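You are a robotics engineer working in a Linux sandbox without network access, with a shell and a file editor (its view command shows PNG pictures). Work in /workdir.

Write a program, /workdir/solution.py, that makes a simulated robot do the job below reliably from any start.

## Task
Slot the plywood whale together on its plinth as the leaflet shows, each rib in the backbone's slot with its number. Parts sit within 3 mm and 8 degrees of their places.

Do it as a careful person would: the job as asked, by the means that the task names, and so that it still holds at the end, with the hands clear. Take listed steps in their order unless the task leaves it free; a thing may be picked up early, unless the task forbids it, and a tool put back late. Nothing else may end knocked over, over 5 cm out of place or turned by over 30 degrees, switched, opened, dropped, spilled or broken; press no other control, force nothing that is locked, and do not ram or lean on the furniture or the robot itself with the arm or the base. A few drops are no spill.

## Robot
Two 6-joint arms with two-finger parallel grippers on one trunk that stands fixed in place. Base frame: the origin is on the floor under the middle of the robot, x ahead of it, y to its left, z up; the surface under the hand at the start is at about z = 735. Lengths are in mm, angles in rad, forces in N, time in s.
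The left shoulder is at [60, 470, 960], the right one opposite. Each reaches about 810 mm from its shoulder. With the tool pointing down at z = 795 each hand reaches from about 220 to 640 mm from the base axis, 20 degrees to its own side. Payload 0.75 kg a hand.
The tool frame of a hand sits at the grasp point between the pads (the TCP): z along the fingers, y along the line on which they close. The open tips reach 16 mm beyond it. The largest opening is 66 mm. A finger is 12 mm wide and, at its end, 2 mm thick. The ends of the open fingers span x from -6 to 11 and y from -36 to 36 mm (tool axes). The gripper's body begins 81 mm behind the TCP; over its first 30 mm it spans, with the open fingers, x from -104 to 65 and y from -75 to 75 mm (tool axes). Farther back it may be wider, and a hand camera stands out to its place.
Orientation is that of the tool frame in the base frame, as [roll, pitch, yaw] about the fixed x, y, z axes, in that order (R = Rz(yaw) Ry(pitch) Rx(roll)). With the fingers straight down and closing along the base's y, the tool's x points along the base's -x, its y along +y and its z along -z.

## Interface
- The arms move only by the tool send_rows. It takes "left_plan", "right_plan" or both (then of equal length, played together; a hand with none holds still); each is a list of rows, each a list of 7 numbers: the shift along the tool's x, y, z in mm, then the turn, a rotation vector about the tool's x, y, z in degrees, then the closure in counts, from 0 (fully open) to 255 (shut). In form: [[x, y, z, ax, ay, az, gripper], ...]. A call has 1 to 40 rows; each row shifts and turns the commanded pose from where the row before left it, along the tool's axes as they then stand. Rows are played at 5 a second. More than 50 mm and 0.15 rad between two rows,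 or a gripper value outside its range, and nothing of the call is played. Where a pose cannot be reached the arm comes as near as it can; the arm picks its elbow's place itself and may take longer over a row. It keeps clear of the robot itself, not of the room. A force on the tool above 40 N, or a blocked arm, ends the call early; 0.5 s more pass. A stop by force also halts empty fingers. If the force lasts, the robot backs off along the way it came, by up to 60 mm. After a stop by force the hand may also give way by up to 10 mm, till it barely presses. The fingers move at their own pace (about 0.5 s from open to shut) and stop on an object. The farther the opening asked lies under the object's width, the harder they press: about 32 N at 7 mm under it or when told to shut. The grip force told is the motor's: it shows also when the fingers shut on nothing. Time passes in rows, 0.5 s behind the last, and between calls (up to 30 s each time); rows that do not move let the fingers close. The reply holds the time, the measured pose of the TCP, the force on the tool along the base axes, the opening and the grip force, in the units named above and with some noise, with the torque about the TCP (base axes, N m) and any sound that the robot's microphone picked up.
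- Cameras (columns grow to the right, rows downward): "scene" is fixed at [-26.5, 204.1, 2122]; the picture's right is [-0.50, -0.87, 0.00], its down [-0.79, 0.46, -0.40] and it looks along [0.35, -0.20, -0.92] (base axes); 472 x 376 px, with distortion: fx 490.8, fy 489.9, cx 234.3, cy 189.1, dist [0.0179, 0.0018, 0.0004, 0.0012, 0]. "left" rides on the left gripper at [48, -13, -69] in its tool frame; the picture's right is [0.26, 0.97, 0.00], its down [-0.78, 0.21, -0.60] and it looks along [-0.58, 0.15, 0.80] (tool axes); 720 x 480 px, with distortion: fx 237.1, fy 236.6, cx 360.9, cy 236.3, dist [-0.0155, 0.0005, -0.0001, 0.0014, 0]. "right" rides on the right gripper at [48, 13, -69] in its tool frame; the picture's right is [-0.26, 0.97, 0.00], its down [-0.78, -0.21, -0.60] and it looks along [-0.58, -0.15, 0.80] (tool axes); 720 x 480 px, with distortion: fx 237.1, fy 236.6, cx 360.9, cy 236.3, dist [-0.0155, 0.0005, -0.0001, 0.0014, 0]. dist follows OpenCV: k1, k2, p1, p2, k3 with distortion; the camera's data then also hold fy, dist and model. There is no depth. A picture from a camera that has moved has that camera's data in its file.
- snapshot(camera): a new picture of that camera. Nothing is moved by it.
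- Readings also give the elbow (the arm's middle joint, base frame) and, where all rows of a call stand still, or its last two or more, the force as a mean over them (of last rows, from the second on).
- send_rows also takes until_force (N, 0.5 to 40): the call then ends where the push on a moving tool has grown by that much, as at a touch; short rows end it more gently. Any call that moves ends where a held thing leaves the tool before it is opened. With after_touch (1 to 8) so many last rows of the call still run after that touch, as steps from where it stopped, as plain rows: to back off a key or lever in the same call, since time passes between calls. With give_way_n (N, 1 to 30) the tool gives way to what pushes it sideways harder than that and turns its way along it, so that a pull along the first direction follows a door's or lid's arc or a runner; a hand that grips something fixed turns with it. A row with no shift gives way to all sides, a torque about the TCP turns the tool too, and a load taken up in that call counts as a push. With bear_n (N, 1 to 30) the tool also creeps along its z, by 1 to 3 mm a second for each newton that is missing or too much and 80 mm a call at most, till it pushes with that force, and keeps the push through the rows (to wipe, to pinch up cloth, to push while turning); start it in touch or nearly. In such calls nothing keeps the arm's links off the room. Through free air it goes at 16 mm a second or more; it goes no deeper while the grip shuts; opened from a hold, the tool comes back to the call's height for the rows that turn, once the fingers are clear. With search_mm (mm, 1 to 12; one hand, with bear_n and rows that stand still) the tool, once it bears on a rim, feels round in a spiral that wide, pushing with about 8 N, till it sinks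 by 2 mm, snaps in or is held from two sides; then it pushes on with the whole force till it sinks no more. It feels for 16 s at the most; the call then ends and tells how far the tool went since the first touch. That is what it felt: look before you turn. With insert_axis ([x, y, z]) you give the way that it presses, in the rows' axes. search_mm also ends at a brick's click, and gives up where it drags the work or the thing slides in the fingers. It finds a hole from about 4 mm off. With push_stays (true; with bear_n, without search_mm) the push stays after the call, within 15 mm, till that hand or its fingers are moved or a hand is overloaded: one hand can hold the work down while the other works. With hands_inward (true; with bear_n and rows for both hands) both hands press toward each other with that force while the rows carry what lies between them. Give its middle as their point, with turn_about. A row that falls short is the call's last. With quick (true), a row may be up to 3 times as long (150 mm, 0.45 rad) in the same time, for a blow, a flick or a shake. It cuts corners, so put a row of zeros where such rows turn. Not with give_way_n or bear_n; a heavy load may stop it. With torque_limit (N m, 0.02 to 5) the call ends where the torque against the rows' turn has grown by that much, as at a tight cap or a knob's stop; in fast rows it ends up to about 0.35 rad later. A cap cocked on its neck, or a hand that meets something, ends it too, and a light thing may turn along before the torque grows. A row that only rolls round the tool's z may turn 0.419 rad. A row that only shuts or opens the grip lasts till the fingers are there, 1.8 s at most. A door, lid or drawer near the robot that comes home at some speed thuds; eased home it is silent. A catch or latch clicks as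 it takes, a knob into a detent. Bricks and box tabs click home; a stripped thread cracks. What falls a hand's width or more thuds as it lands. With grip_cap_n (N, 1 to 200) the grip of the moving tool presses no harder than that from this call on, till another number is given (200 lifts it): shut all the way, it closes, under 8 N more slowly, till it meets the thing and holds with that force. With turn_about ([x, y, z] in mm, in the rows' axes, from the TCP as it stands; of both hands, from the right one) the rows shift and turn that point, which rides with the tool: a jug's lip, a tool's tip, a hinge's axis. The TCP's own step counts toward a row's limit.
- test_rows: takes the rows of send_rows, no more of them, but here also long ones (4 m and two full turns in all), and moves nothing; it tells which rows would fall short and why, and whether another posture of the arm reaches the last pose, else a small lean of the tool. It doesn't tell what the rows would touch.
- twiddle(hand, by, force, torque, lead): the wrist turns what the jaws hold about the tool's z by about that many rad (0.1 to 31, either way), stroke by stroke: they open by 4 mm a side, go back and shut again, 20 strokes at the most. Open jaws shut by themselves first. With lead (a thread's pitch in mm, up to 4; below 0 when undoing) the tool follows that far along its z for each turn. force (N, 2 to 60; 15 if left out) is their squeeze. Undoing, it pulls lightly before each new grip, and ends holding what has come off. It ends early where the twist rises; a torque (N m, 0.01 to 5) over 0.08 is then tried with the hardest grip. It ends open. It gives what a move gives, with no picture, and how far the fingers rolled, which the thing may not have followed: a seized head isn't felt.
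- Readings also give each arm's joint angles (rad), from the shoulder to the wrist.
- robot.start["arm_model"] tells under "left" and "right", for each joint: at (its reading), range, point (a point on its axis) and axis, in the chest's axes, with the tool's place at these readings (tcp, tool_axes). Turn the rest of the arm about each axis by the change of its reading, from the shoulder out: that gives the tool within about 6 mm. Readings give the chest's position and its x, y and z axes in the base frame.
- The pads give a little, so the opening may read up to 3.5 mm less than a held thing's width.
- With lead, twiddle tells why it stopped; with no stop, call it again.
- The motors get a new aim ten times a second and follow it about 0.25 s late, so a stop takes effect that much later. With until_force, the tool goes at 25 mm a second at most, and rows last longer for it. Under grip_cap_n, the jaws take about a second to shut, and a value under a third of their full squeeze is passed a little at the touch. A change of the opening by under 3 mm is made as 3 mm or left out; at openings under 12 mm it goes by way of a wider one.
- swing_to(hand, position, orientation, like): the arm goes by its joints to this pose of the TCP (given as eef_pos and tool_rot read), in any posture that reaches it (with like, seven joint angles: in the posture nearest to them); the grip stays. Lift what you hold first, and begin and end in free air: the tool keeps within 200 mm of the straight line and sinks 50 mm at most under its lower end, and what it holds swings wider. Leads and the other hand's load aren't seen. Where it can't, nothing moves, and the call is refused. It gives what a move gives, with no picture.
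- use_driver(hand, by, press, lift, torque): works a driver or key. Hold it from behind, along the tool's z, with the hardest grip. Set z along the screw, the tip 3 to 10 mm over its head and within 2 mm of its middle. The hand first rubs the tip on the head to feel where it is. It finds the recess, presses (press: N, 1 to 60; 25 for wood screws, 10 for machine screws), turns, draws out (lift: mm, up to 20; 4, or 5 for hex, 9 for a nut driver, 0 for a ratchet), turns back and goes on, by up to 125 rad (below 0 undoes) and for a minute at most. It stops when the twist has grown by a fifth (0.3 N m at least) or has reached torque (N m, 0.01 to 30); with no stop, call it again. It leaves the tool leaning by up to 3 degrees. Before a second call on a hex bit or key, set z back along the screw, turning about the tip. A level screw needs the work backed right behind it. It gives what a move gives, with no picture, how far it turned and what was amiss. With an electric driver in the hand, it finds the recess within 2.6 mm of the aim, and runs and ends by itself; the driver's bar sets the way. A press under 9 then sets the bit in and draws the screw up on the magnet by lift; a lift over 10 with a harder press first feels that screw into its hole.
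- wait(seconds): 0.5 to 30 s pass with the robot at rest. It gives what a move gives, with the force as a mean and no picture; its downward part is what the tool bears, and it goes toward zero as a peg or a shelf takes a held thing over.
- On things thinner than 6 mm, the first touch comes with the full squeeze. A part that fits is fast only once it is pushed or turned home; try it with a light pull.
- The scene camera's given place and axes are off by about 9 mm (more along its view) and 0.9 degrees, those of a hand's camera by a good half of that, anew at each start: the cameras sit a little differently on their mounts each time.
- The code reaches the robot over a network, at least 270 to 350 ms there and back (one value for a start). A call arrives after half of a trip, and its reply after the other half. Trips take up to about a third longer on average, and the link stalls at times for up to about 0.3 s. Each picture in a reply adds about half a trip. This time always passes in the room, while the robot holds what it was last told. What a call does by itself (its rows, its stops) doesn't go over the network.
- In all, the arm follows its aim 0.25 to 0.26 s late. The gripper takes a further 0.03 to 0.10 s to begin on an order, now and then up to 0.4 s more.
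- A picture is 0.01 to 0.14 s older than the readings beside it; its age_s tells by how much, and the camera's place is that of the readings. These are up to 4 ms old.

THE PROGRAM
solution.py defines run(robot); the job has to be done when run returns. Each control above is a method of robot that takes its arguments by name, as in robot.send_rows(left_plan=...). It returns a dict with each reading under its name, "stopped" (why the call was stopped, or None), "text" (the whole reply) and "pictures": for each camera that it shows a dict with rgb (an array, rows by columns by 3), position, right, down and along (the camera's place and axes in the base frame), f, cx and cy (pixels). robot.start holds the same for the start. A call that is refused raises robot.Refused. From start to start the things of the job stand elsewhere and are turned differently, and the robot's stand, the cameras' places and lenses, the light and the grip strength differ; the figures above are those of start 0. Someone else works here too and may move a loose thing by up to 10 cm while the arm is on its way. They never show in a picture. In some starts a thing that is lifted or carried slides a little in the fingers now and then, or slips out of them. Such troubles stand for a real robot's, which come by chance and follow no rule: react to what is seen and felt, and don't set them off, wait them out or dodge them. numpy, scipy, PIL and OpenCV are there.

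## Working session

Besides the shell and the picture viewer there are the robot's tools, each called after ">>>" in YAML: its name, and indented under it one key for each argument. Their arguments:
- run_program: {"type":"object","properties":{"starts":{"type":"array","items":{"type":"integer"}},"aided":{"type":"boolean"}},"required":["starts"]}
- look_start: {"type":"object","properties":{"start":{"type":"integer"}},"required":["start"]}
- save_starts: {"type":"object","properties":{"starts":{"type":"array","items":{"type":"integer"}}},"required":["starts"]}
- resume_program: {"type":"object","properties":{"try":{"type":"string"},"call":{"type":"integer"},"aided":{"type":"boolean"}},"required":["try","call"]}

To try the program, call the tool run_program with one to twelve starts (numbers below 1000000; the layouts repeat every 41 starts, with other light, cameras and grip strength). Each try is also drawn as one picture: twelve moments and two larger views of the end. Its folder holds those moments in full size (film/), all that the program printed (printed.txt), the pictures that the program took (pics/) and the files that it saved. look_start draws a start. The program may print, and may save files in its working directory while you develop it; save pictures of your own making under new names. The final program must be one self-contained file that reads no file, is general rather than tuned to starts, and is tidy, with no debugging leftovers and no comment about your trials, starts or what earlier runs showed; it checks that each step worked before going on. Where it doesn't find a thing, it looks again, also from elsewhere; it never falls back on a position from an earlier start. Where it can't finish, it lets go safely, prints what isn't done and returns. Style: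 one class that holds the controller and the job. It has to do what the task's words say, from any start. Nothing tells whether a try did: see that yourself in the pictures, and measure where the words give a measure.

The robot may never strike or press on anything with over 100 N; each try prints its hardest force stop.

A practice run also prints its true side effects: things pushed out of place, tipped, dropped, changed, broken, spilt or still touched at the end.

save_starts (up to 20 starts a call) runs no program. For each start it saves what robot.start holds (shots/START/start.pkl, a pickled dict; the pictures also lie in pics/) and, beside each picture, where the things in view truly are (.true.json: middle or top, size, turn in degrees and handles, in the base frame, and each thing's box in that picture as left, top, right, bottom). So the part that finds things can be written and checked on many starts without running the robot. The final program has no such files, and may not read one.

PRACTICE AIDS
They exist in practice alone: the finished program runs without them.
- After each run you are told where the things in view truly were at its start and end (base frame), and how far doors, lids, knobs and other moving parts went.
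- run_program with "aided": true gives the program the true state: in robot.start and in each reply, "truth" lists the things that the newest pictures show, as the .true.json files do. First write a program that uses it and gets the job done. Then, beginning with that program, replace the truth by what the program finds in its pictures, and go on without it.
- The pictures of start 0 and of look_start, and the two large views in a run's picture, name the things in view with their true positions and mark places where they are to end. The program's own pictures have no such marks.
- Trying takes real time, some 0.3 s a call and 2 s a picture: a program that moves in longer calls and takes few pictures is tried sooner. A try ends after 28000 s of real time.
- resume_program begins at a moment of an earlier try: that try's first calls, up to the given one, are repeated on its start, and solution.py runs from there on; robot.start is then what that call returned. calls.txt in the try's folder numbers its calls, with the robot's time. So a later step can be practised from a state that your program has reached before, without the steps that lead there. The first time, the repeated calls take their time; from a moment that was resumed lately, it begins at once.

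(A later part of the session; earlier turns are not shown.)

```bash
cd /workdir && cat src/d_core.py
```

```text
# ---------------------------------------------------------------- the controller and the job

HANDS = ("left", "right")
SIDE = {"left": 1, "right": -1}
OTHER = {"left": "right", "right": "left"}
GRIP_COUNTS = ((0, 8.0, 18.9, 34.9, 49.9, 65.9), (255, 225, 180, 120, 60, 0))
UP = np.array([0.0, 0.0, 1.0])
HAND_OVER_COST = 8.0

# What stands on the table: about where (seen from the plinth), how far from there (mm) and how much turned (degrees).
STATIONS = {"plinth": (None, 220, 25), "rest": ((20, 135), 100, 20), "block": ((70, -140), 150, 40),
            "left rack": ((-370, 50), 170, 40), "right rack": ((380, 50), 170, 40)}


class Trouble(Exception):
    """A step did not work out."""


class Lost(Trouble):
    """A thing is not where it was last seen."""


class WhaleBuilder:
    """Keeps one estimate of where the hands, the cameras and all the things truly are, and builds by it.

    Each of them is a node with a place in its parent's frame. All their errors share one
    covariance, and every picture narrows it.
    """

    def __init__(self, robot):
        self.robot = robot
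        self.nodes, self.arms, self.covariance = {}, {}, np.zeros((0, 0))
        self.grasps = {name: list(grasps_of(name)) for name in SEATS}
        start = robot.start
        chest = pose(start["chest position"], np.transpose(start["chest axes"]))
        for hand in HANDS:
            reading = self.reading_in(start, hand)
            arm = self.arms[hand] = arm_geometry(start["arm_model"][hand], chest)
            arm.command, arm.reading, arm.grip, arm.grasp, arm.way_out = reading, reading, 0, None, None
            arm.habits, arm.doubt = np.r_[np.zeros(6), FRICTION], np.diag(np.r_[np.full(6, 0.015), FRICTION / 6] ** 2)
            self.add_node(hand, None, reading, ARM_ERRORS)
            self.add_node(hand + " camera", hand, inv(reading) @ make_view(start["pictures"][hand]).pose,
                          spread((4, 4, 6), 0.5))
        self.add_node("scene camera", None, make_view(start["pictures"]["scene"]).pose, spread((9, 9, 15), 0.9))
        self.add_node("trunk", None, chest, np.zeros(6))
        self.take_readings(start)

    # ------------------------------------------------------------ where things are

    def add_node(self, name, parent, place, sigma):
        first = len(self.covariance)
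        self.covariance = block_diag(self.covariance, np.diag(sigma ** 2))
        self.nodes[name] = Record(parent=parent, place=place, basis=np.eye(6),
                                  errors=np.zeros(len(sigma)), span=slice(first, first + len(sigma)))

    def where(self, name):
        node = self.nodes[name]
        return self.where(node.parent) @ node.place if node.parent else node.place

    def slopes(self, name):
        """How a node twists, in the base frame, with each of the errors."""
        node = self.nodes[name]
        slopes = self.slopes(node.parent) if node.parent else np.zeros((6, len(self.covariance)))
        slopes[:, node.span] += adjoint(self.where(name)) @ node.basis
        return slopes

    def family(self, name):
        """A node and all that rides on it."""
        return [name] + [member for child, node in self.nodes.items() if node.parent == name
                         for member in self.family(child)]

    def correct(self, errors):
        for node in self.nodes.values():
            node.errors = node.errors + errors[node.span]
            node.place = node.place @ twist(node.basis @ errors[node.span])
        for hand, arm in self.arms.items():
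            self.nodes[hand].place = self.tool_for(hand, arm.reading)

    def loosen(self, name, sigma, about=np.eye(4)):
        """Allows that a node has twisted by about sigma, about a frame given in its own."""
        first, root = self.nodes[name].span.start, adjoint(about) * sigma
        self.covariance[first:first + 6, first:first + 6] += root @ root.T

    def attach(self, name, parent, place, sigma, about=np.eye(4)):
        node = self.nodes[name]
        node.parent, node.place = parent, place
        self.covariance[node.span] = self.covariance[:, node.span] = 0
        self.loosen(name, sigma, about)

    def remember(self):
        return self.covariance.copy(), {name: Record(**vars(node)) for name, node in self.nodes.items()}

    def recall(self, memory):
        self.covariance = memory[0].copy()
        self.nodes = {name: Record(**vars(node)) for name, node in memory[1].items()}

    @staticmethod
    def reading_in(reply, hand):
        return pose(reply[hand + "_eef_pos"], Rotation.from_euler("xyz", reply[hand + "_tool_rot"]).as_matrix())

    def take_readings(self, reply):
        for hand, arm in self.arms.items():
            reading, node = self.reading_in(reply, hand), self.nodes[hand]
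            self.loosen(hand, spread(0.5, 0.2) * np.sqrt(min(apart(arm.reading, reading) / 150, 1)))
            arm.reading, arm.opening = reading, reply[hand + "_opening"]
            node.place, node.basis = true_tool(arm, reading, node.errors)

    def tool_for(self, hand, reading):
        return true_tool(self.arms[hand], reading, self.nodes[hand].errors)[0]

    def reading_for(self, hand, tool):
        """What the arm reads when its tool is truly at this pose."""
        reading = tool
        for _ in range(3):
            reading = reading @ inv(self.tool_for(hand, reading)) @ tool
        return reading

    # ------------------------------------------------------------ looking

    def picture(self, camera):
        view = make_view(self.robot.snapshot(camera=camera)["pictures"][camera])
        view.eye = camera + " camera"
        return view

    def bodies(self, view, wanted):
        """All that may show in a view, as (name of its node, mesh, pose)."""
        bodies = [(name, SHAPES[name], self.where(name)) for name in self.nodes if name in SHAPES and name != "leaflet"]
        for hand, arm in self.arms.items():
            own = view.eye in self.family(hand)
            solids = jaws(arm.opening, "shown" if hand in wanted else "mask") if own else hand_solids(arm.opening, "mask")
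            bodies += [(hand, shape, self.where(hand) @ place) for shape, place in solids]
        return bodies

    def register(self, view, wanted):
        """Corrects the estimate by the edges of the wanted things; tells how many of each one's were met."""
        def relative(name, place):
            return adjoint(inv(place)) @ (self.slopes(name) - self.slopes(view.eye))

        scale = np.array([1, 1, 1, 60, 60, 60])[:, None]
        seen = np.vstack([scale * relative(name, self.where(name)) for name in wanted])
        variances, directions = np.linalg.eigh(seen @ self.covariance @ seen.T)
        free = variances > 0.02 ** 2
        gain = self.covariance @ seen.T @ directions[:, free] / np.sqrt(variances[free])
        state, reach = np.zeros(free.sum()), 60
        while True:
            bodies, eye = self.bodies(view, wanted), inv(self.where(view.eye))
            chosen = [k for k, body in enumerate(bodies) if body[0] in wanted]
            samples = refine(view, [(shape, eye @ place) for _, shape, place in bodies], chosen,
                             {k: relative(bodies[k][0], bodies[k][2]) @ gain for k in chosen}, state, reach)
            self.correct(gain @ (samples.state - state))
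            if samples.reach <= 3:
                break
            state, reach = samples.state, 12 if samples.reach > 20 else 6 if samples.reach > 7 else 3
        self.covariance -= gain @ (np.eye(len(state)) - np.linalg.inv(samples.info)) @ gain.T
        samples.names = np.array([body[0] for body in bodies])[samples.body]
        return samples

    def search(self, view, name, span, angles):
        """Finds a thing on the table within span of its estimate, by how it looks from above."""
        eye, start, score = self.where(view.eye), self.where(name), 0
        bodies = [(SHAPES[member], self.where(member)) for member in self.family(name)]
        points = np.vstack([apply(inv(level(start, 0)) @ place, shape.points) for shape, place in bodies])
        middle = level(start, 0) @ move(*(points[:, :2].min(0) + points[:, :2].max(0)) / 2, np.median(points[:, 2]))
        cell = max(1.5, np.linalg.norm(middle[:3, 3] - eye[:3, 3]) / view.focal[0])
        shift = np.eye(4)
        for span, angles in ((span, angles), (15, np.arange(-6, 6.1, 1.5))):
            score, step = best_match(view, eye, [(shape, shift @ place) for shape, place in bodies],
                                     shift @ middle, span, angles, cell)
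            shift = step @ shift
        return score, shift @ start

    def observe(self, name, eye, place, sigma):
        """Takes in that a thing looks to lie at this place on the table from this camera."""
        rows = [0, 1, 5]
        for _ in range(2):
            now = self.where(name)
            seen = (adjoint(inv(now)) @ (self.slopes(name) - self.slopes(eye)))[rows]
            gain = self.covariance @ seen.T @ np.linalg.inv(seen @ self.covariance @ seen.T + np.diag(sigma[rows] ** 2))
            relative = inv(self.where(eye)) @ place
            self.correct(gain @ untwist(inv(now) @ place)[rows])
            place = self.where(eye) @ relative
        self.covariance -= gain @ seen @ self.covariance

    # ------------------------------------------------------------ moving

    def play(self, hand, commands, opening=None, pace=30.0, still=2, free=False):
        """Sends the commanded pose through these poses, by at most `pace` mm a row."""
        arm, poses = self.arms[hand], []
        if opening is not None:
            arm.grip = int(round(np.interp(opening, *GRIP_COUNTS)))
        last, start = arm.command, arm.reading
        for goal in commands:
            step = untwist(inv(last) @ goal)
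            count = int(np.ceil(max(np.linalg.norm(step[:3]) / pace, np.linalg.norm(step[3:]) / min(0.13, pace / 100))))
            poses += [between(last, goal, (k + 1) / count) for k in range(count)]
            last = goal
        poses += [last] * still
        for first in range(0, len(poses), 40):
            rows, before = [], arm.command
            for goal in poses[first:first + 40]:
                step = untwist(inv(arm.command) @ goal)
                shift, degrees = step[:3].round(1), np.degrees(step[3:]).round(2)
                rows.append([*shift.tolist(), *degrees.tolist(), arm.grip])
                arm.command = arm.command @ twist(np.r_[shift, np.radians(degrees)])
            try:
                reply = self.robot.send_rows(**{hand + "_plan": rows})
            except self.robot.Refused as refusal:
                arm.command = before
                raise Trouble(f"a move of the {hand} arm was refused: {refusal}") from refusal
            self.take_readings(reply)
            if reply["stopped"] or "out of reach" in reply["text"]:
                arm.command = arm.reading
                raise Trouble(f"the {hand} arm stopped short: {reply['stopped'] or 'out of reach'}")
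        if free:
            learn_habits(arm, [joints_for(arm, step) for step in (start, *poses)], joints_for(arm, arm.reading))

    def steer(self, hand, focus, goal, way, free=True):
        """Takes a frame that rides on the tool to a goal near by, exactly across `way` and fairly so along it.

        The command is the one that does best over the likely cases of the soft joints.
        """
        arm, along = self.arms[hand], goal[:3, :3].T @ way
        now = joints_for(arm, arm.reading)
        wanted = joints_for(arm, raised(arm, self.reading_for(hand, goal @ inv(focus)), 0))
        weights = block_diag(np.eye(3) - 0.45 * np.outer(along, along), np.eye(3) * 70)
        levers, cases = weights @ adjoint(inv(focus)) @ joint_axes(arm, wanted), joint_cases(arm, wanted)

        def misses(push):
            return ((come_to_rest(cases, now, [now + push - arm.habits[:6]]) - wanted) @ levers.T).ravel()

        full = wanted - now + np.sign(wanted - now) * arm.habits[6:]
        fits = [least_squares(misses, full * used, x_scale=FRICTION, ftol=1e-3, method="lm")
                for used in (np.ones(6), (0, 1, 0, 1, 1, 1), (0, 1, 1, 1, 1, 1), (1, 1, 0, 1, 1, 1), (0, 0, 0, 1, 1, 1))]
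        push = min(fits, key=lambda fit: fit.cost).x
        self.play(hand, [tool_at(arm, now + push - arm.habits[:6])], pace=15, free=free)

    def advance(self, hand, focus, goal, way, stride=4.0, free=True):
        """Takes a frame that rides on the tool along `way` to its goal, stride by stride; tells whether it got there.

        The aim never runs far ahead of the hand, so the push on an obstacle stays gentle.
        """
        def left():
            return (goal[:3, 3] - (self.where(hand) @ focus)[:3, 3]) @ way

        aim = least = left()
        idle = 0
        while idle < 3:
            aim = aim - aim / np.ceil(aim / stride) if aim > 0.01 else min(aim, 0) - 1.5 * (least > 1.2)
            aim = max(aim, left() - stride - (5 if free else 2.5))
            self.steer(hand, focus, move(*(-aim * way)) @ goal, way, free)
            if left() < 1.2:
                return True
            idle = 0 if left() < least - 0.7 else idle + 1
            least = min(least, left())
        return False

    def trim(self, hand, focus, goal, way, within):
        """Steers again, a few times at most, while a frame that rides on the tool lies beside its goal."""
        for _ in range(3):
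            if np.linalg.norm(np.cross((self.where(hand) @ focus - goal)[:3, 3], way)) < within:
                break
            self.steer(hand, focus, goal, way, False)

    def relax(self, hand):
        """Takes back what the arm presses with."""
        arm = self.arms[hand]
        self.play(hand, [tool_at(arm, joints_for(arm, arm.reading) - arm.habits[:6])], pace=10)

    def back_off(self, hand, careful, farther=45):
        """Draws the hand out of its work, in small strides for the first stretch."""
        arm, start = self.arms[hand], self.where(hand)
        way, arm.way_out = arm.way_out, None
        self.relax(hand)
        self.advance(hand, PAD, move(*(careful * way)) @ start @ PAD, way, 6, False)
        self.steer(hand, PAD, raised(arm, move(*((careful + farther) * way)) @ start, 0) @ PAD, way)

    def margin(self, hand, tool):
        return reach_margin(self.arms[hand], self.reading_for(hand, tool))

    def obstacles(self, hand, ignore=()):
        """What a hand may run into: points all over the things, and the big convex things."""
        names = [name for name in self.nodes if name in SHAPES and name not in [*ignore, *self.family(hand)]]
        points = [apply(self.where(name), SKIN_POINTS[name]) for name in names]
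        other = OTHER[hand]
        if other not in ignore:
            points.append(apply(self.where(other), hand_points(self.arms[other].opening)))
        return np.vstack(points), [(SHAPES[name], self.where(name)) for name in names if name in CONVEX]

    def load(self, hand):
        """The hand's solids, and boxes round what it holds."""
        return hand_solids(self.arms[hand].opening) + [(bounding_box(SHAPES[name]), self.nodes[name].place)
                                                       for name in self.family(hand) if name in SHAPES]

    @staticmethod
    def clearance(solids, tool, obstacles):
        """How far solids that ride on the tool stay from the table and the obstacles."""
        points, convex = obstacles
        points = apply(inv(tool), points)
        own = np.vstack([apply(place, shape.points) for shape, place in solids])
        points = points[((points > own.min(0) - 40) & (points < own.max(0) + 40)).all(1)]
        corners = apply(tool, own)
        return min(40, corners[:, 2].min() - TABLE_TOP,
                   *[gap(shape, apply(inv(place), points)) for shape, place in solids],
                   *[gap(shape, apply(inv(place), corners)) for shape, place in convex])

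    def travel(self, hand, tool, opening=None):
        """Goes to a pose in free air: up, over with all joints turning evenly, and down."""
        arm, solids, obstacles = self.arms[hand], self.load(hand), self.obstacles(hand)
        ends = arm.command, self.reading_for(hand, tool)
        routes = []
        for height in (0, 30, 60, 100, 150, 220):
            top = min(end[2, 3] for end in ends) + height
            start, goal = [raised(arm, end, max(top - end[2, 3], 0)) for end in ends]
            first, last = joints_for(arm, start), joints_for(arm, goal)
            path = [between(ends[0], start, 0.5),
                    *[tool_at(arm, joints) for joints in np.linspace(first, last, int(abs(last - first).max() / 0.08) + 6)],
                    between(goal, ends[1], 0.5), ends[1]]
            room = min(self.clearance(solids, self.tool_for(hand, step), obstacles)
                       + max(0, 25 - min(apart(step, end) for end in ends) / 2) for step in path)
            routes.append((room, path))
            if room > 30:
                break
        room, path = max(routes, key=lambda route: route[0])
        if room < 15:
            raise Trouble(f"the {hand} hand finds no free way")
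        self.play(hand, path, opening, 40, free=True)

    def calibrate_fingers(self, hand):
        """Finds how the camera sits by the fingers' outline against the room."""
        self.travel(hand, facing((450, SIDE[hand] * 400, 1130), 0, pitch=50))
        for opening in (66, 19):
            self.play(hand, [], opening, still=4)
            self.register(self.picture(hand), [hand])
```

```bash
cd /workdir && cat src/e_plan.py src/f_job.py src/x_log.py
```

```text
    # ------------------------------------------------------------ planning

    def seat(self, name):
        parent, place, _ = SEATS[name]
        return self.where(parent) @ place

    def home(self, name):
        """Where a part's seat is when all beneath it sits true."""
        return self.home(SEATS[name][0]) @ SEATS[name][1] if name in SEATS else self.where(name)

    def efforts(self, hand, name, grasps, place, lift, most_slack, care=25):
        """What it costs the hand to work with each grasp when the part is at this place; infinite where it cannot."""
        obstacles, costs = self.obstacles(hand, [name, OTHER[hand]]), np.full(len(grasps), np.inf)
        for k, grasp in enumerate(grasps):
            tool = place @ grasp.tool
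            if tool[2, 2] > -0.2 or reach_margin(self.arms[hand], tool) < -30:
                continue
            reach = min(self.margin(hand, move(z=z) @ tool) for z in (0, lift))
            if reach > 0:
                room = self.clearance(hand_solids(grasp.width + min(grasp.slack, most_slack)),
                                      tool @ move(z=-2.5 * grasp.axial), obstacles)
                if room > 1.5:
                    costs[k] = care / (reach + 3) + 6 / room
        return costs

    def meeting(self, grasps):
        """A place in the air where each hand can hold a part by its grasp, or None."""
        left, right = grasps["left"], grasps["right"]
        if left.tool[:3, 2] @ right.tool[:3, 2] > 0.35:
            return None
        for a, b in ((left, right), (right, left)):
            points = apply(inv(a.tool) @ b.tool, hand_points(b.width + min(b.slack, 12)))
            if any(gap(shape, apply(inv(place), points)) < 6 for shape, place in hand_solids(a.width + min(a.slack, 12))):
                return None
        directions = [right.tool[:3, 2] - left.tool[:3, 2], right.tool[:3, 2] + left.tool[:3, 2] + 1e-3 * left.tool[:3, 0]]
        middle, places = (left.tool[:3, 3] + right.tool[:3, 3]) / 2, []
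        for pitch in (0, 25, 50, 75, 100):
            for skew in (0, -25, 25):
                aim = (turn("z", skew) @ turn("y", -pitch))[:3, :3]
                rotation = Rotation.align_vectors([aim[:, 1], -aim[:, 2]], directions, [np.inf, 1])[0].as_matrix()
                place = pose((350 + pitch, 0, 960), rotation) @ move(*-middle)
                places.append((min(self.margin(hand, place @ grasps[hand].tool @ move(z=z))
                                   for hand in HANDS for z in (0, -60)), place))
        reach, place = max(places, key=lambda entry: entry[0])
        return place if reach > 8 else None

    def steadying_pose(self, name, turned):
        """A pose of the free hand with its fingertips just over the whale's back, clear of the other's work; or None."""
        hand, support, spot = STEADY[name]
        spot, tips = apply(self.where(support), spot), np.vstack([shape.points for shape, _ in jaws(0, "solid")])
        work = self.seat(name) @ turned @ inv(self.nodes[name].place)
        points, convex = self.obstacles(hand, [OTHER[hand]])
        around = points[np.linalg.norm(points - spot, axis=1) > 25], convex
        busy = np.vstack([apply(move(z=z) @ work, hand_points(30)) for z in (0, 40, 80, 120)]), []
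        best = (0, None)
        for yaw, pitch, roll in product((0, 30, 60, 90), (0, 20, 35, 50), (0, 20, 35, 50)):
            tool = facing(spot, 0, -SIDE[hand] * yaw, pitch, -SIDE[hand] * roll)
            heights = apply(tool, tips)[:, 2]
            lowest = apply(tool, np.average(tips, 0, np.exp(heights.min() - heights)))
            tool = move(*(spot - lowest)[:2], spot[2] + 0.5 - heights.min()) @ tool
            merit = min(self.margin(hand, tool) / 2, 40 - 30 * (1 + tool[2, 2]))
            if merit > best[0]:
                merit = min(merit, 3 * self.clearance(hand_solids(0), tool, around) - 6,
                            self.clearance(hand_solids(0), tool, busy) - 10)
                best = max(best, (merit, tool), key=lambda entry: entry[0])
        self.steady_merit = best[0]
        return best[1]

    def plan(self, name):
        """The cheapest chain of grasps that brings a part, from hand to hand, to its seat.

        Gives the chain as (hand, grasp, place of the hand-over), and how the part is turned in its seat.
        """
        grasps, holder, queue = self.grasps[name], self.nodes[name].parent, []
        if holder in HANDS:
            grasps = [Record(**{**vars(self.arms[holder].grasp), "tool": inv(self.nodes[name].place)}), *grasps]
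            queue.append((0, 0, ((holder, 0),)))
        else:
            for hand in HANDS:
                for k, cost in enumerate(self.efforts(hand, name, grasps, self.where(name), 25, 16)):
                    if cost < np.inf:
                        heappush(queue, (0, cost + grasps[k].cost, ((hand, k),)))
        turns = [np.eye(4)] if name in ("backbone", "fluke", "name plate") else [np.eye(4), turn("z", 180)]
        seating = {hand: np.array([self.efforts(hand, name, grasps, self.seat(name) @ turned, SEATS[name][2][0] + 8, 7, 50)
                                   for turned in turns]) for hand in HANDS}
        if name in STEADY:
            seating[STEADY[name][0]] += HAND_OVER_COST
        best, reached = (np.inf, None), {}
        while queue and queue[0][0] < best[0]:
            _, cost, chain = heappop(queue)
            hand, k = chain[-1]
            if (hand, k) in reached:
                continue
            place = self.meeting({h: grasps[j] for h, j in chain[-2:]}) if len(chain) > 1 else np.eye(4)
            if place is None:
                continue
            reached[hand, k] = place
            best = min(best, (cost + seating[hand][:, k].min(), chain), key=lambda entry: entry[0])
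            for j, onward in enumerate(seating[OTHER[hand]].min(0)):
                total = cost + HAND_OVER_COST + grasps[j].cost
                if len(chain) < 4 and total < best[0]:
                    heappush(queue, (total + min(onward, HAND_OVER_COST), total, (*chain, (OTHER[hand], j))))
        if best[1] is None:
            raise Trouble(f"no hand can bring the {name} to its seat")
        hand, k = best[1][-1]
        self.plan_cost = best[0]
        return [(h, grasps[j], reached[h, j]) for h, j in best[1]], turns[seating[hand][:, k].argmin()]

    # ------------------------------------------------------------ finding the kit

    @staticmethod
    def play_of(name):
        """How loosely a part sits in a slot."""
        if name == "fluke":
            return spread((1, 0.3, 1), (0.5, 2, 0.5))
        if name == "backbone":
            return spread((1, 0.2, 0.3), (0.7, 0.15, 0.15))
        return spread((0.3, 0.15, 0.2), (0.7, 0.4, 0.25))

    def carriers(self, name):
        """A thing and all that it stands on, down to the table or a hand."""
        parent = self.nodes[name].parent
        return [name] + (self.carriers(parent) if parent in SHAPES else [])

    def held_by(self, hand):
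        return [name for name in self.family(hand) if name in SHAPES]

    def allow_for(self, name, size):
        """Allows that a thing has slid in the fingers, in its slot or over the table by about `size` mm."""
        node = self.nodes[name]
        if node.parent in HANDS:
            self.loosen(name, spread((1, 0.05, 1), (0.2, 2, 0.2)) * size, inv(node.place) @ PAD)
        elif node.parent:
            self.loosen(name, spread(0.5, 0.4) * size)
        else:
            self.loosen(name, spread((1, 1, 0), (0, 0, 0.4)) * size)

    def look(self, hand, *names):
        """Corrects the estimate by a picture from a hand, and checks that these things are where it has them.

        Where one of them, or what it stands on, or the hand's load is not met as expected, a wider fit is tried.
        """
        keys = list(dict.fromkeys(key for name in (*names, *self.held_by(hand)) for key in self.carriers(name)))
        wanted = list(dict.fromkeys(member for key in keys for member in self.family(key)))
        for name in wanted:
            if self.nodes[name].parent:
                self.loosen(name, spread(0.05, 0.05))

        def share(samples, key):
            own = samples.names == key
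            hits = samples.hit[own if own.sum() > 20 else np.isin(samples.names, self.family(key))]
            return (hits.sum() + 4) / (len(hits) + 6)

        view, before = self.picture(hand), self.remember()
        best = self.register(view, wanted)
        for size in (3, 10):
            doubtful = [key for key in keys if share(best, key) < 0.6]
            if not doubtful:
                break
            kept = self.remember()
            self.recall(before)
            for key in doubtful:
                self.allow_for(key, size)
            again = self.register(view, wanted)
            if sum(share(again, key) - share(best, key) for key in keys) > 0.15:
                best = again
            else:
                self.recall(kept)
        for key in reversed(keys):
            if share(best, key) < 0.28 and key not in self.held_by(hand):
                self.recall(before)
                raise Lost(f"the {key} is not where it was")
        return best

    def park(self, hand):
        tool = facing((300, SIDE[hand] * 560, 1000), 0)
        if apart(self.where(hand), tool) > 50:
            self.travel(hand, tool)

    def view_from(self, hand, target, distance, yaw, pitch):
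        tools = [facing(target, distance, yaw, pitch + more) for more in (0, 10, -10, 20, -20, 30)]
        self.park(OTHER[hand])
        self.travel(hand, next((tool for tool in tools if self.margin(hand, tool) > 0), tools[0]),
                    None if self.held_by(hand) else 66)

    def survey(self):
        """Finds the plinth, the racks and the rest of the kit from above, and then from near by."""
        for hand in HANDS:
            self.calibrate_fingers(hand)
            self.park(hand)
        view = self.picture("scene")
        for name, (guess, span, angle) in STATIONS.items():
            place = self.where("plinth") @ move(*guess) if guess else move(460, 20, TABLE_TOP) @ turn("z", -90)
            self.add_node(name, None, place, spread((span, span, 0), (0, 0, angle)))
            for part, (store, spot, _) in STORES.items():
                if store == name:
                    self.add_node(part, name, spot, self.play_of(part))
            score, place = self.search(view, name, span, np.arange(-angle, angle + 1, 5))
            self.observe(name, view.eye, place, spread(4, 2))
            say('found', name, round(score, 2), deg(place))
        self.add_node("leaflet", None, self.where("rest") @ move(0, 28), np.zeros(6))
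        for hand in HANDS:
            side = SIDE[hand]
            for distance, yaw, pitch in ((170, -30, 20), (130, -60, 15), (130, -90, 30), (130, 0, 30)):
                self.view_from(hand, apply(self.where("plinth"), (-side * 70, 0, 20)), distance, side * yaw, pitch)
                self.look(hand, "plinth")
            self.view_from(hand, apply(self.where(hand + " rack"), (0, 0, 30)), 170, 0, 5)
            self.look(hand, hand + " rack")

    def survey_again(self):
        """Looks from above whether anything on the table has been moved."""
        for hand in HANDS:
            self.park(hand)
        view = self.picture("scene")
        for name in STATIONS:
            if any(member not in ("block",) for member in self.family(name)):
                score, place = self.search(view, name, 130, np.arange(-45, 46, 5))
                say('found again', name, round(score, 2), deg(inv(self.where(name)) @ place))
                if score > 0.5 and apart(self.where(name), place) > 12:
                    self.attach(name, None, place, spread((100, 100, 0), (0, 0, 20)))
                    self.observe(name, view.eye, place, spread(4, 2))
                else:
                    self.allow_for(name, 4)

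    # ------------------------------------------------------------ handling a part

    def holds(self, hand):
        arm = self.arms[hand]
        return arm.grasp is not None and -max(3, arm.grasp.width / 6) < arm.opening - arm.grasp.width < 3

    def roomy_opening(self, hand, name, grasp, tool):
        """An opening that leaves the fingers about as far from a part as from its neighbours."""
        obstacles = self.obstacles(hand, [name])
        extras = [extra for extra in (18, 14, 11, 8) if extra <= grasp.slack
                  and self.clearance(hand_solids(grasp.width + extra), tool, obstacles) > extra / 3]
        return grasp.width + max(extras, default=min(grasp.slack, 7))

    def grip(self, hand, name, grasp, way):
        """Comes in along `way`, looking, and shuts the fingers on a part; checks that they have it."""
        def goal(back):
            return move(*(-back * way)) @ self.where(name) @ grasp.tool @ PAD

        arm = self.arms[hand]
        arm.way_out = -way
        for back, stride in ((30, 15), (14, 7), (5, 4), (0, 3)):
            self.look(hand, name)
            self.advance(hand, PAD, goal(back), way, stride, back > 10)
            if (goal(back) - self.where(hand) @ PAD)[:3, 3] @ way > 2.2 + back / 4:
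                raise Trouble(f"the fingers do not get to the {name}")
        self.trim(hand, PAD, goal(0), way, 1.2)
        say('   grip miss', deg(inv(goal(0)) @ self.where(hand) @ PAD))
        arm.grasp = grasp
        self.play(hand, [], 0, still=3)
        if not self.holds(hand):
            raise Trouble(f"the fingers have missed the {name}")
        place = PAD @ twist(untwist(inv(self.where(hand) @ PAD) @ goal(0)) * (1, 0, 1, 0, 1, 0)) @ inv(grasp.tool @ PAD)
        sigma = spread((1, 0.25, 1), (0.6, 2, 0.5)) if grasp.width < 7 else spread((1, 0.7, 1), (2.5, 2, 2))
        self.attach(name, hand, place, sigma, inv(place) @ PAD)

    def let_go(self, hand, name):
        """Opens the fingers and draws the hand out."""
        arm = self.arms[hand]
        grasp, arm.grasp = arm.grasp, None
        if grasp.axial:
            arm.way_out = -self.where(hand)[:3, 2]
        self.relax(hand)
        self.play(hand, [], self.roomy_opening(hand, name, grasp, self.where(hand)), still=3)
        self.back_off(hand, 26)

    def reach_for(self, hand, name, grasp):
        tool = self.where(name) @ grasp.tool
        way = tool[:3, 2] if grasp.axial else -UP
        self.park(OTHER[hand])
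        self.travel(hand, raised(self.arms[hand], move(*(-85 * way)) @ tool, 0), self.roomy_opening(hand, name, grasp, tool))
        self.grip(hand, name, grasp, way)
        self.arms[hand].way_out = UP

    def pick(self, hand, name, grasp):
        station = self.carriers(name)[-1]
        self.reach_for(hand, name, grasp)
        self.allow_for(station, 0.5)
        self.back_off(hand, 8 + (SEATS[name][2][0] if station == "plinth" else STORES[name][2]), 50)
        self.check_load(hand, name, station)

    def check_load(self, hand, name, *others):
        if not self.holds(hand):
            raise Trouble(f"the {name} has slipped out of the fingers")
        self.look(hand, *others)
        say('   in hand', deg(inv(PAD) @ self.nodes[name].place @ self.arms[hand].grasp.tool @ PAD))

    def hand_over(self, hand, name, grasp, place):
        """Passes a part to this hand from the other, at a place in the air."""
        giver = OTHER[hand]
        self.park(hand)
        self.travel(giver, place @ inv(self.nodes[name].place))
        self.check_load(giver, name)
        tool = self.where(name) @ grasp.tool
        self.travel(hand, tool @ move(z=-60), grasp.width + min(grasp.slack, 12))
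        self.grip(hand, name, grasp, tool[:3, 2])
        self.arms[hand].way_out, self.arms[giver].way_out = None, -self.where(giver)[:3, 2]
        self.let_go(giver, name)
        self.park(giver)
        self.allow_for(name, 1)
        self.check_load(hand, name)

    def steady(self, name, turned):
        """Sets the free hand's fingertips on the whale's back where a part might tip it."""
        hand, support, _ = STEADY[name]
        tool = None if self.held_by(hand) else self.steadying_pose(name, turned)
        say('   steadying', tool is not None)
        if tool is not None:
            tips = inv(self.where(support)) @ tool @ PAD
            self.travel(hand, raised(self.arms[hand], tool, 60), 0)
            self.arms[hand].way_out = UP
            for height, stride in ((14, 12), (0, 4)):
                self.look(hand, support)
                self.advance(hand, PAD, move(z=height) @ self.where(support) @ tips, -UP, stride, height > 0)
            say('   steady miss', deg(inv(self.where(support) @ tips) @ self.where(hand) @ PAD))
        return tool is not None

    def touched(self, name):
        """Allows for what a part in the fingers, and the work that it has met, may have given."""
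        self.allow_for(name, 0.6)
        self.allow_for("plinth", 0.4)
        if name == "backbone" or SEATS[name][0] == "backbone":
            for member in ("backbone", *LEG_SLOTS):
                if self.nodes[member].parent == "plinth":
                    self.loosen(member, self.play_of(member))
        if SEATS[name][0] == "backbone":
            self.loosen("backbone", spread(0, (0, 1, 0)), move(np.clip(SEATS[name][1][0, 3], *LEG_SLOTS.values())))

    def lower(self, hand, name, turned):
        """Takes a held part through the mouths of its slots toward its seat; tells whether it is well inside."""
        parent, _, gates = SEATS[name]
        for height in (*[gate + 4 for gate in gates], max(gates[-1] - 7, 1), 1):
            for _ in range(2):
                above = self.where(name)[2, 3] - self.seat(name)[2, 3]
                if above < height + 1.5:
                    break
                free = height > gates[0]
                seat = self.seat(name) if above > gates[-1] - 3 else self.home(name)
                self.advance(hand, self.nodes[name].place, move(z=height) @ seat @ turned, -UP, 6 if free else 3, free)
                if not free:
                    self.touched(name)
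                self.check_load(hand, name, parent)
                say('   at', round(height), deg(inv(move(z=height) @ self.seat(name) @ turned) @ self.where(name)),
                    'seat off', (self.seat(name) - self.home(name))[:3, 3])
            if self.where(name)[2, 3] - self.seat(name)[2, 3] > max(height + 3, gates[-1] - 5.5):
                return False
        return True

    def set_in(self, hand, name, turned):
        """Lowers a part into its seat, anew each time that it catches, and lets go."""
        def goal(height):
            return move(z=height) @ self.seat(name) @ turned

        arm, (parent, spot, gates) = self.arms[hand], SEATS[name]
        steadied = name in STEADY and self.steady(name, turned)
        if not steadied:
            self.park(OTHER[hand])
        self.travel(hand, raised(arm, goal(gates[0]) @ inv(self.nodes[name].place), 70))
        for _ in range(4):
            arm.way_out = UP
            self.check_load(hand, name, parent)
            self.advance(hand, self.nodes[name].place, goal(gates[0] + 18), -UP, 14)
            self.check_load(hand, name, parent)
            if self.lower(hand, name, turned):
                break
            self.back_off(hand, goal(gates[0] + 8)[2, 3] - self.where(name)[2, 3], 20)
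            self.touched(name)
        else:
            raise Trouble(f"the {name} does not go into its seat")
        self.attach(name, parent, spot @ turned, self.play_of(name) * 2)
        self.let_go(hand, name)
        if steadied:
            self.back_off(OTHER[hand], 5, 55)
        self.loosen(name, spread((0, 0, 2), (0, 1.5, 0)))
        self.look(hand, name)
        say('   placed', deg(inv(spot @ turned) @ self.nodes[name].place), 'backbone', deg(inv(self.seat('backbone')) @ self.where('backbone')))

    def draw_in_plinth(self):
        """Slides the plinth a little toward the robot, by the name plate that stands in it."""
        name = "name plate"
        place, grasps = self.nodes[name].place, self.grasps[name]
        costs = {hand: self.efforts(hand, name, grasps, self.where(name), 0, 8) for hand in HANDS}
        _, hand, k = min((cost + grasp.cost, hand, k) for hand in HANDS for k, (cost, grasp) in enumerate(zip(costs[hand], grasps)))
        self.reach_for(hand, name, grasps[k])
        self.attach(name, "plinth", place, self.play_of(name))
        start, inward = self.where(hand), -self.where("plinth")[:3, 1]
        room = (self.where("block") - self.where("plinth"))[:3, 3] @ inward - 102
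        for aim in range(5, 65, 5):
            self.steer(hand, PAD, move(*(inward * aim)) @ start @ PAD, inward, False)
            if (self.where(hand) - start)[:3, 3] @ inward > min(room, 30):
                break
        self.nodes["plinth"].place = move(*(self.where(hand) - start)[:2, 3]) @ self.where("plinth")
        self.allow_for("plinth", 5)
        self.let_go(hand, name)
        self.look(hand, name)

    # ------------------------------------------------------------ the job

    def seated(self, name):
        parent, spot, _ = SEATS[name]
        node = self.nodes[name]
        return node.parent == parent and node.place[2, 3] - spot[2, 3] < 2.2

    def install(self, name):
        chain, turned = self.plan(name)
        say('=====', name, [(h, deg(g.tool @ PAD), g.width) for h, g, _ in chain])
        for _, grasp, _ in chain:
            grasp.cost += 2
        if self.nodes[name].parent not in HANDS:
            self.pick(chain[0][0], name, chain[0][1])
        for hand, grasp, place in chain[1:]:
            self.hand_over(hand, name, grasp, place)
        self.set_in(chain[-1][0], name, turned)

    def recover(self, name):
        """Gets the hands clear after a step that failed, and finds out anew where things are."""
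        for hand, arm in self.arms.items():
            if not (self.held_by(hand) and self.holds(hand)):
                if self.held_by(hand):
                    self.attach(name, *STORES[name][:2], self.play_of(name))
                if arm.grasp is not None:
                    self.play(hand, [], arm.grasp.width + min(arm.grasp.slack, 8), still=3)
                arm.grasp = None
            if arm.way_out is not None:
                self.back_off(hand, 30, 50)
        self.survey_again()

    def build(self):
        self.survey()
        for name in SEATS:
            for _ in range(3):
                try:
                    self.install(name)
                except Trouble as trouble:
                    print(trouble)
                    self.recover(name)
                if self.seated(name):
                    break
                say('!! NOT SEATED', name)
            else:
                raise Trouble(f"the {name} is not in its seat")
            if name == "name plate" and self.where("plinth")[0, 3] > 480:
                self.draw_in_plinth()
        for hand in HANDS:
            self.park(hand)


def run(robot):
    WhaleBuilder(robot).build()


import pickle, os, re, traceback
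np.set_printoptions(precision=2, suppress=True, linewidth=250)
def say(*a): print(*a, file=open('log.txt', 'a'))
def deg(p): t = untwist(p); return np.r_[t[:3], np.degrees(t[3:])]
class Dev(WhaleBuilder):
    n = 0
    def picture(self, camera, tag=''):
        v = super().picture(camera); v.n = self.n; self.n += 1; v.tag = tag; self.last_view = v
        self.dump(v); return v
    def dump(self, v):
        d = dict(vars(v)); d['rgb'] = cv2.imencode('.png', v.rgb.astype('u1'))[1]
        d['where'] = {n: self.where(n) for n in self.nodes}; d['opening'] = {h: a.opening for h, a in self.arms.items()}
        pickle.dump(d, open(f'view_{v.n:03d}.pkl', 'wb'))
    def register(self, view, wanted):
        view.before = getattr(view, 'before', None) or (self.remember(), {h: Record(**vars(a)) for h, a in self.arms.items()}, list(wanted))
        before = {n: inv(self.where(view.eye)) @ self.where(n) for n in wanted}
        s = super().register(view, wanted)
        say('  reg', view.n, view.eye, ' '.join(f'{n.replace(" ", "")}:{s.hit[s.names == n].sum()}/{(s.names == n).sum()}' for n in wanted if (s.names == n).any()),
            'moved', deg(inv(before[wanted[0]]) @ inv(self.where(view.eye)) @ self.where(wanted[0])))
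        return s
    def look(self, *a, **k):
        try: return super().look(*a, **k)
        finally: self.dump(self.last_view)
    def steer(self, hand, focus, goal, way, free=True):
        super().steer(hand, focus, goal, way, free)
        e = self.where(hand) @ focus
        print(hand, int(free), *way.round(1), *(e - goal)[:3, 3].round(2), *np.degrees(rotvec(e @ inv(goal))).round(2), file=open('steer.txt', 'a'))
    def take_readings(self, reply):
        self.reply = reply; super().take_readings(reply)
    def play(self, hand, commands, *a, **k):
        try: super().play(hand, commands, *a, **k)
        finally:
            r = self.reply; arm = self.arms[hand]
            say(hand[0], 't', r['t'], 'at', np.round(self.where(hand)[:3, 3], 1), 'lag', np.round(1000 * (joints_for(arm, arm.reading) - joints_for(arm, arm.command))).astype(int),
                'sag', np.round(1000 * arm.habits[:6]).astype(int), 'F', r[hand + '_wrist_force'], 'op', arm.opening, r['stopped'] or '', [l[:200] for l in r['text'].split('\n') if not re.match('(t:|left_|right_|left joints allow|right joints allow|chest|stops so|hardest|stopped|truth)', l)] or '')
def _trace(name):
    def f(self, *a, **k):
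        say(' >', name, *[x for x in a if isinstance(x, (str, int, float)) and not isinstance(x, bool)])
        try: return getattr(WhaleBuilder, name)(self, *a, **k)
        except Trouble as e:
            if not getattr(e, 'said', 0): say('!! TROUBLE in', name, type(e).__name__, e); e.said = 1
            raise
    setattr(Dev, name, f)
for _n in 'advance back_off travel grip let_go pick hand_over steady set_in install draw_in_plinth recover'.split(): _trace(_n)
def run(robot):
    b = Dev(robot)
    try: b.build()
    except Exception as e:
        say(traceback.format_exc()); print('EXC', repr(e))
        for c in ('scene', 'left', 'right'): b.picture(c)
```

```bash
cd /workdir && cat pl.py fake.py dev.py vw.py sm.sh lg.sh; ls runs | tail -20; ls exp; cat start0/pics/000_scene.json | head -40
```

```text
from dev import *
import time
W=pickle.load(open('worlds.pkl','rb'))
class R: pass
def world(s):
    r=R(); r.start=start(s); b=WhaleBuilder(r)
    for n,p in W[s].items():
        if n=='leaflet': p=W[s]['rest']@move(0,28)
        b.add_node(n,None,level(p,735),np.zeros(6))
    for part,(store,spot,_) in STORES.items(): b.add_node(part,store,spot,np.zeros(6))
    return b
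def gname(g):
    p=g.tool@PAD; z=p[:3,2]
    return ('F%d'%round(np.degrees(np.arctan2(-z[0],-z[2]))) if g.width==6 else 'E%d'%round(np.degrees(np.arctan2(z[1],-z[2]))))+'@%d,%d'%(p[0,3],p[2,3])
if __name__=='__main__':
    if len(sys.argv)<2: print({n:len(g) for n,g in b.grasps.items()})
    for s in map(int,sys.argv[1:]):
        b=world(s); t=time.time(); out=[]; st=[]
        for name in SEATS:
            try:
                chain,turned=b.plan(name); h,g,_=chain[-1]
                r0=b.margin(chain[0][0],b.where(name)@chain[0][1].tool); r1=b.margin(h,b.seat(name)@turned@g.tool)
                if min(r0,r1)<14 or len(chain)>1 or g.width>7 and name!='fluke': out.append(f"{name.replace(' ','')}[{r0:.0f},{r1:.0f}] "+'>'.join(h[0]+gname(g).split('@')[0] for h,g,_ in chain))
                if name in STEADY:
                    if STEADY[name][0]==h: st.append('x')
                    else:
                        b.nodes[name].parent=h; b.nodes[name].place=inv(g.tool); b.steadying_pose(name,turned); st.append('%d'%b.steady_merit)
            except Trouble as e: out.append('!!!'+name); turned=np.eye(4)
            b.nodes[name].parent=SEATS[name][0]; b.nodes[name].place=SEATS[name][1]@turned
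        print(s,b.where('plinth')[:2,3].round(),round(time.time()-t),'steady',' '.join(st),'::',' | '.join(out),flush=True)
"""Offline smoke test: soft joints without contacts; looks change nothing."""
import pickle,sys,os,numpy as np
from scipy.spatial.transform import Rotation as R
S=int(sys.argv[1]); D=f'/tmp/fk{S}'; os.makedirs(D,exist_ok=True); os.chdir(D); os.system(f'rm -f {D}/*')
st=pickle.load(open(f'/workdir/shots/{S}/start.pkl','rb')); W=pickle.load(open('/workdir/worlds.pkl','rb'))[S]
g={}; exec(compile(open('/workdir/solution.py').read(),'/workdir/solution.py','exec'),g); B=[]; rng=np.random.default_rng(0)
FR=g['FRICTION']*rng.uniform(.8,1.2,6)
class Robot:
    Refused=Exception; start=st
    def __init__(s): s.r=dict(st); s.r.update(stopped=None,text=''); s.n=0; s.cmd={h:g['WhaleBuilder'].reading_in(st,h) for h in('left','right')}; s.q={}
    def send_rows(s,left_plan=None,right_plan=None,**k):
        s.n+=1
        for h,pl in(('left',left_plan),('right',right_plan)):
            if not pl: continue
            arm=B[0].arms[h]; q=s.q.get(h,g['joints_for'](arm,s.cmd[h])); noise=g['twist'](rng.normal(size=6)*g['JITTER']*np.any(np.array(pl)[:,:6]))
            for row in pl:
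                assert np.linalg.norm(row[:3])<=50 and np.linalg.norm(row[3:6])<=8.59 and len(pl)<=40
                s.cmd[h]=s.cmd[h]@g['twist'](np.r_[row[:3],np.radians(row[3:6])]); c=g['joints_for'](arm,s.cmd[h]@noise)
                aim=c+np.array([-.003,.012+.01*np.sin(c[1]),.005*np.cos(c[1]+c[2]),-.012+.01*np.sin(c[3]),.01*np.cos(c[4]),.003])
                q=np.clip(q,aim-FR,aim+FR)
                gr=arm.grasp; s.r[h+'_opening']=max(float(np.interp(-row[6],[-255,-225,-180,-120,-60,0],[0,8,18.9,34.9,49.9,65.9])),gr.width-1 if gr else 0)
            q=s.q[h]=q+g['CREEP']*(aim-q); T=g['tool_at'](arm,q); s.r[h+'_eef_pos']=T[:3,3]; s.r[h+'_tool_rot']=R.from_matrix(T[:3,:3]).as_euler('xyz')
        return dict(s.r)
    def snapshot(s,camera): return dict(pictures={camera:st['pictures'][camera]})
WB=g['WhaleBuilder']
def survey(self):
    B.append(self)
    for n,p in W.items(): self.add_node(n,None,g['level'](W['rest']@g['move'](0,28) if n=='leaflet' else p,735),np.zeros(6))
    for part,(store,spot,_) in g['STORES'].items(): self.add_node(part,store,spot,np.zeros(6))
WB.survey=survey; looks=[0]; WB.survey_again=lambda s:None
def look(self,*a): looks[0]+=1
g['Dev'].look=look
r=Robot(); g['run'](r); print('calls',r.n,'looks',looks); os.system(f'python /workdir/ss.py {D}; grep "!!" {D}/log.txt')
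import sys
from lib import *
exec(''.join(open(f).read() for f in sorted(glob.glob('/workdir/src/[a-w]_*.py'))))
np.set_printoptions(precision=2,suppress=True,linewidth=170)
_o=open('/workdir/old/dev1.py').read(); exec(_o[_o.index('def V('):_o.index('def calib_mount')].replace("getattr(s,'support',np.ones(len(P)))","getattr(s,'support',getattr(s,'hit',np.ones(len(P))))")); exec(_o[_o.index('def shape_ba'):])
def rundir(run): return glob.glob(f'/workdir/runs/{run:03d}_*' if isinstance(run,int) else f'/workdir/runs/{run}')[0]
def LV(run,n):
    v=Record(**pickle.load(open(f'{rundir(run)}/view_{n:03d}.pkl','rb'))); v.rgb=cv2.imdecode(v.rgb,1).astype('f4'); v.cam=v.where[v.eye]; return v
def show(v,gamma=.8,flip=True):
    im=(255*(v.rgb/255)**gamma).astype('u1'); im=np.ascontiguousarray(im[::-1,::-1] if flip and 'scene' not in v.eye else im); cv2.putText(im,str(v.n),(6,22),0,.7,(0,255,0),2); return im
def deg(p): t = untwist(p); return np.r_[t[:3], np.degrees(t[3:])]
def fitpart(v,name,place,shape=None,sig=spread(6,3),extra=(),reaches=(30,12,6,3,3)):
    """6-dof fit of one mesh; place: model->camera"""
    shape=shape or SHAPES[name]; c=move(*shape.points.mean(0)); gain=adjoint(c)*sig; state=np.zeros(6)
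    for r in reaches:
        s=refine(v,[(shape,place)]+list(extra),[0],{0:gain},state,r); place=place@twist(gain@(s.state-state)); state=s.state
    return place,s
"""python vw.py RUN N N N ... : model edges over dumped views -> v/w.png"""
from dev import *
def over(v,zoom=1,only=None,plain=False):
    eye=inv(v.where[v.eye]); names=[n for n in v.where if n in SHAPES and n not in('leaflet','trunk')]
    bodies=[(SHAPES[n],eye@v.where[n]) for n in names]; k=len(bodies)
    for h in HANDS: bodies+=[(s,eye@v.where[h]@p) for s,p in (jaws(v.opening[h],"mask") if h in v.eye else hand_solids(v.opening[h]))]
    s=edge_samples(v,bodies,range(k),3)
    if plain: s.pixel=s.pixel[:0]
    im=draw(v,s,zoom,flip='scene' not in v.eye); cv2.putText(im,str(v.n),(6,22),0,.7,(255,255,0),2); return im
if __name__=='__main__':
    a=sys.argv[2:]; z=1
    if a[0][0]=='z': z=float(a.pop(0)[1:])
    ims=[over(LV(sys.argv[1],int(n.rstrip('p'))),z,plain=n.endswith('p')) for n in a]
    h,w=max(i.shape[0] for i in ims),max(i.shape[1] for i in ims)
    ims=[cv2.copyMakeBorder(i,0,h-i.shape[0],0,w-i.shape[1],0) for i in ims]
    save('w',tile(ims,min(len(ims),2)))
#!/bin/bash
# sm.sh RUN : one line per part
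awk '/^=====/{if(l)print l; n=gsub(/\(.(left|right)/,"&"); s=$0; sub(/ \[.*/,"",s); l=s" x"n; tries=0} /> back_off/{tries++} /^   at/{l=l" "$2} /!!/{l=l" | "$0} /^   placed/{p=$0; gsub(/ +/," ",p); sub(/backbone.*/,"",p); l=l p} /steadying False/{l=l" NOSTEADY"} END{print l}' /workdir/runs/$1/log.txt | cut -c7-${2:-200}
#!/bin/bash
# lg.sh RUN FROM TO : log between two patterns, compact
awk "/$2/{p=1} p&&/$3/&&!/$2/{exit} p" /workdir/runs/$1/log.txt | sed -E 's/ +/ /g' | cut -c1-${4:-190}
021_start12
021_start8
022_start8
023_start8
024_start12
024_start8
025_start12
025_start2
025_start3
025_start4
025_start7
025_start8
026_start2
027_start12
027_start2
027_start3
027_start4
027_start7
027_start8
028_start8
fluke.py
stand.py
{"position": [-26.5, 204.1, 2122.0], "right": [-0.4973, -0.8676, 0.0], "down": [-0.7947, 0.4556, -0.401], "along": [0.3479, -0.1994, -0.9161], "f": 490.8, "cx": 234.3, "cy": 189.1, "fy": 489.9, "dist": [0.0179, 0.0018, 0.0004, 0.0012, 0], "model": "radial", "age_s": 0.098}
```

View /workdir/start0/pics/000_scene.png

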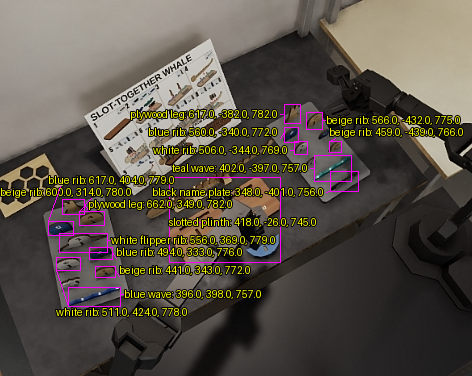

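```bash
cd /workdir && export OMP_NUM_THREADS=1 && (timeout 500 python pl.py 8 7 12 > /tmp/p1.txt 2>&1 & timeout 500 python pl.py 4 17 5 > /tmp/p2.txt 2>&1; wait); cat /tmp/p1.txt /tmp/p2.txt
```

```text
8 [378.  19.] 57 steady 16 21 19 26 30 30 30 30 27 :: rib1[50,61] lE-12 | rib9[49,45] rE-12 | rib10[63,50] rE-12 | rib11[53,56] rE-12 | rib12[39,53] rE0
7 [520. 147.] 69 steady 4 4 4 x x 30 x 30 4 :: nameplate[51,9] rF45 | tealwave[43,16] rF30>lF-45 | frontleg[21,53] lE36 | hindleg[17,44] rE36>lF-75>rF45>lF-30 | backbone[11,61] lF-45 | rib1[36,59] lE-12 | rib4[23,24] lE24 | rib5[7,47] lE12 | rib7[10,34] rF30>lF-45 | !!!rib 8 | rib9[18,48] rF45>lF-30 | rib10[45,38] rF15>lF-60 | rib11[13,1] rF60 | rib12[33,27] rF15>lF-60
12 [517.  62.] 36 steady 15 15 15 24 26 27 27 27 14 :: tealwave[38,14] rF45 | frontleg[11,40] lE36 | hindleg[21,10] rE36 | backbone[14,24] lE45 | rib1[45,39] lE0 | rib3[6,52] lF15 | rib4[18,38] lE24 | rib5[16,35] lE24 | !!!rib 7 | rib8[12,2] rE36 | rib9[13,14] rF45 | rib11[10,23] rE24 | rib12[14,30] rE24
4 [532.  50.] 106 steady 14 14 13 22 25 25 25 25 14 :: !!!teal wave | frontleg[24,39] lE24 | hindleg[4,4] rE50 | backbone[4,39] lE45 | rib1[55,38] lE0 | rib4[11,42] lF-15 | rib5[11,35] lF-15 | rib7[9,5] rF60 | rib8[15,12] rF45 | rib12[18,18] rE24
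17 [532. 113.] 100 steady 7 7 7 x x x x 28 8 :: tealwave[40,1] rF30>lF-45 | bluewave[37,12] lF0 | frontleg[33,41] lE24 | hindleg[11,38] rE36>lF-75>rF45>lF-30 | backbone[10,15] lE45 | rib1[50,43] lE0 | !!!rib 7 | !!!rib 8 | rib9[5,43] rF15>lF-60 | rib10[31,34] rF15>lF-60 | rib11[6,29] rF15>lF-60 | rib12[29,23] rF15>lF-60
5 [494.  61.] 40 steady 15 14 14 28 30 30 30 30 17 :: tealwave[38,3] rF45 | frontleg[38,52] lE24 | hindleg[24,7] rE36 | backbone[12,39] lE45 | !!!rib 7 | !!!rib 8 | rib12[6,26] rE24
```

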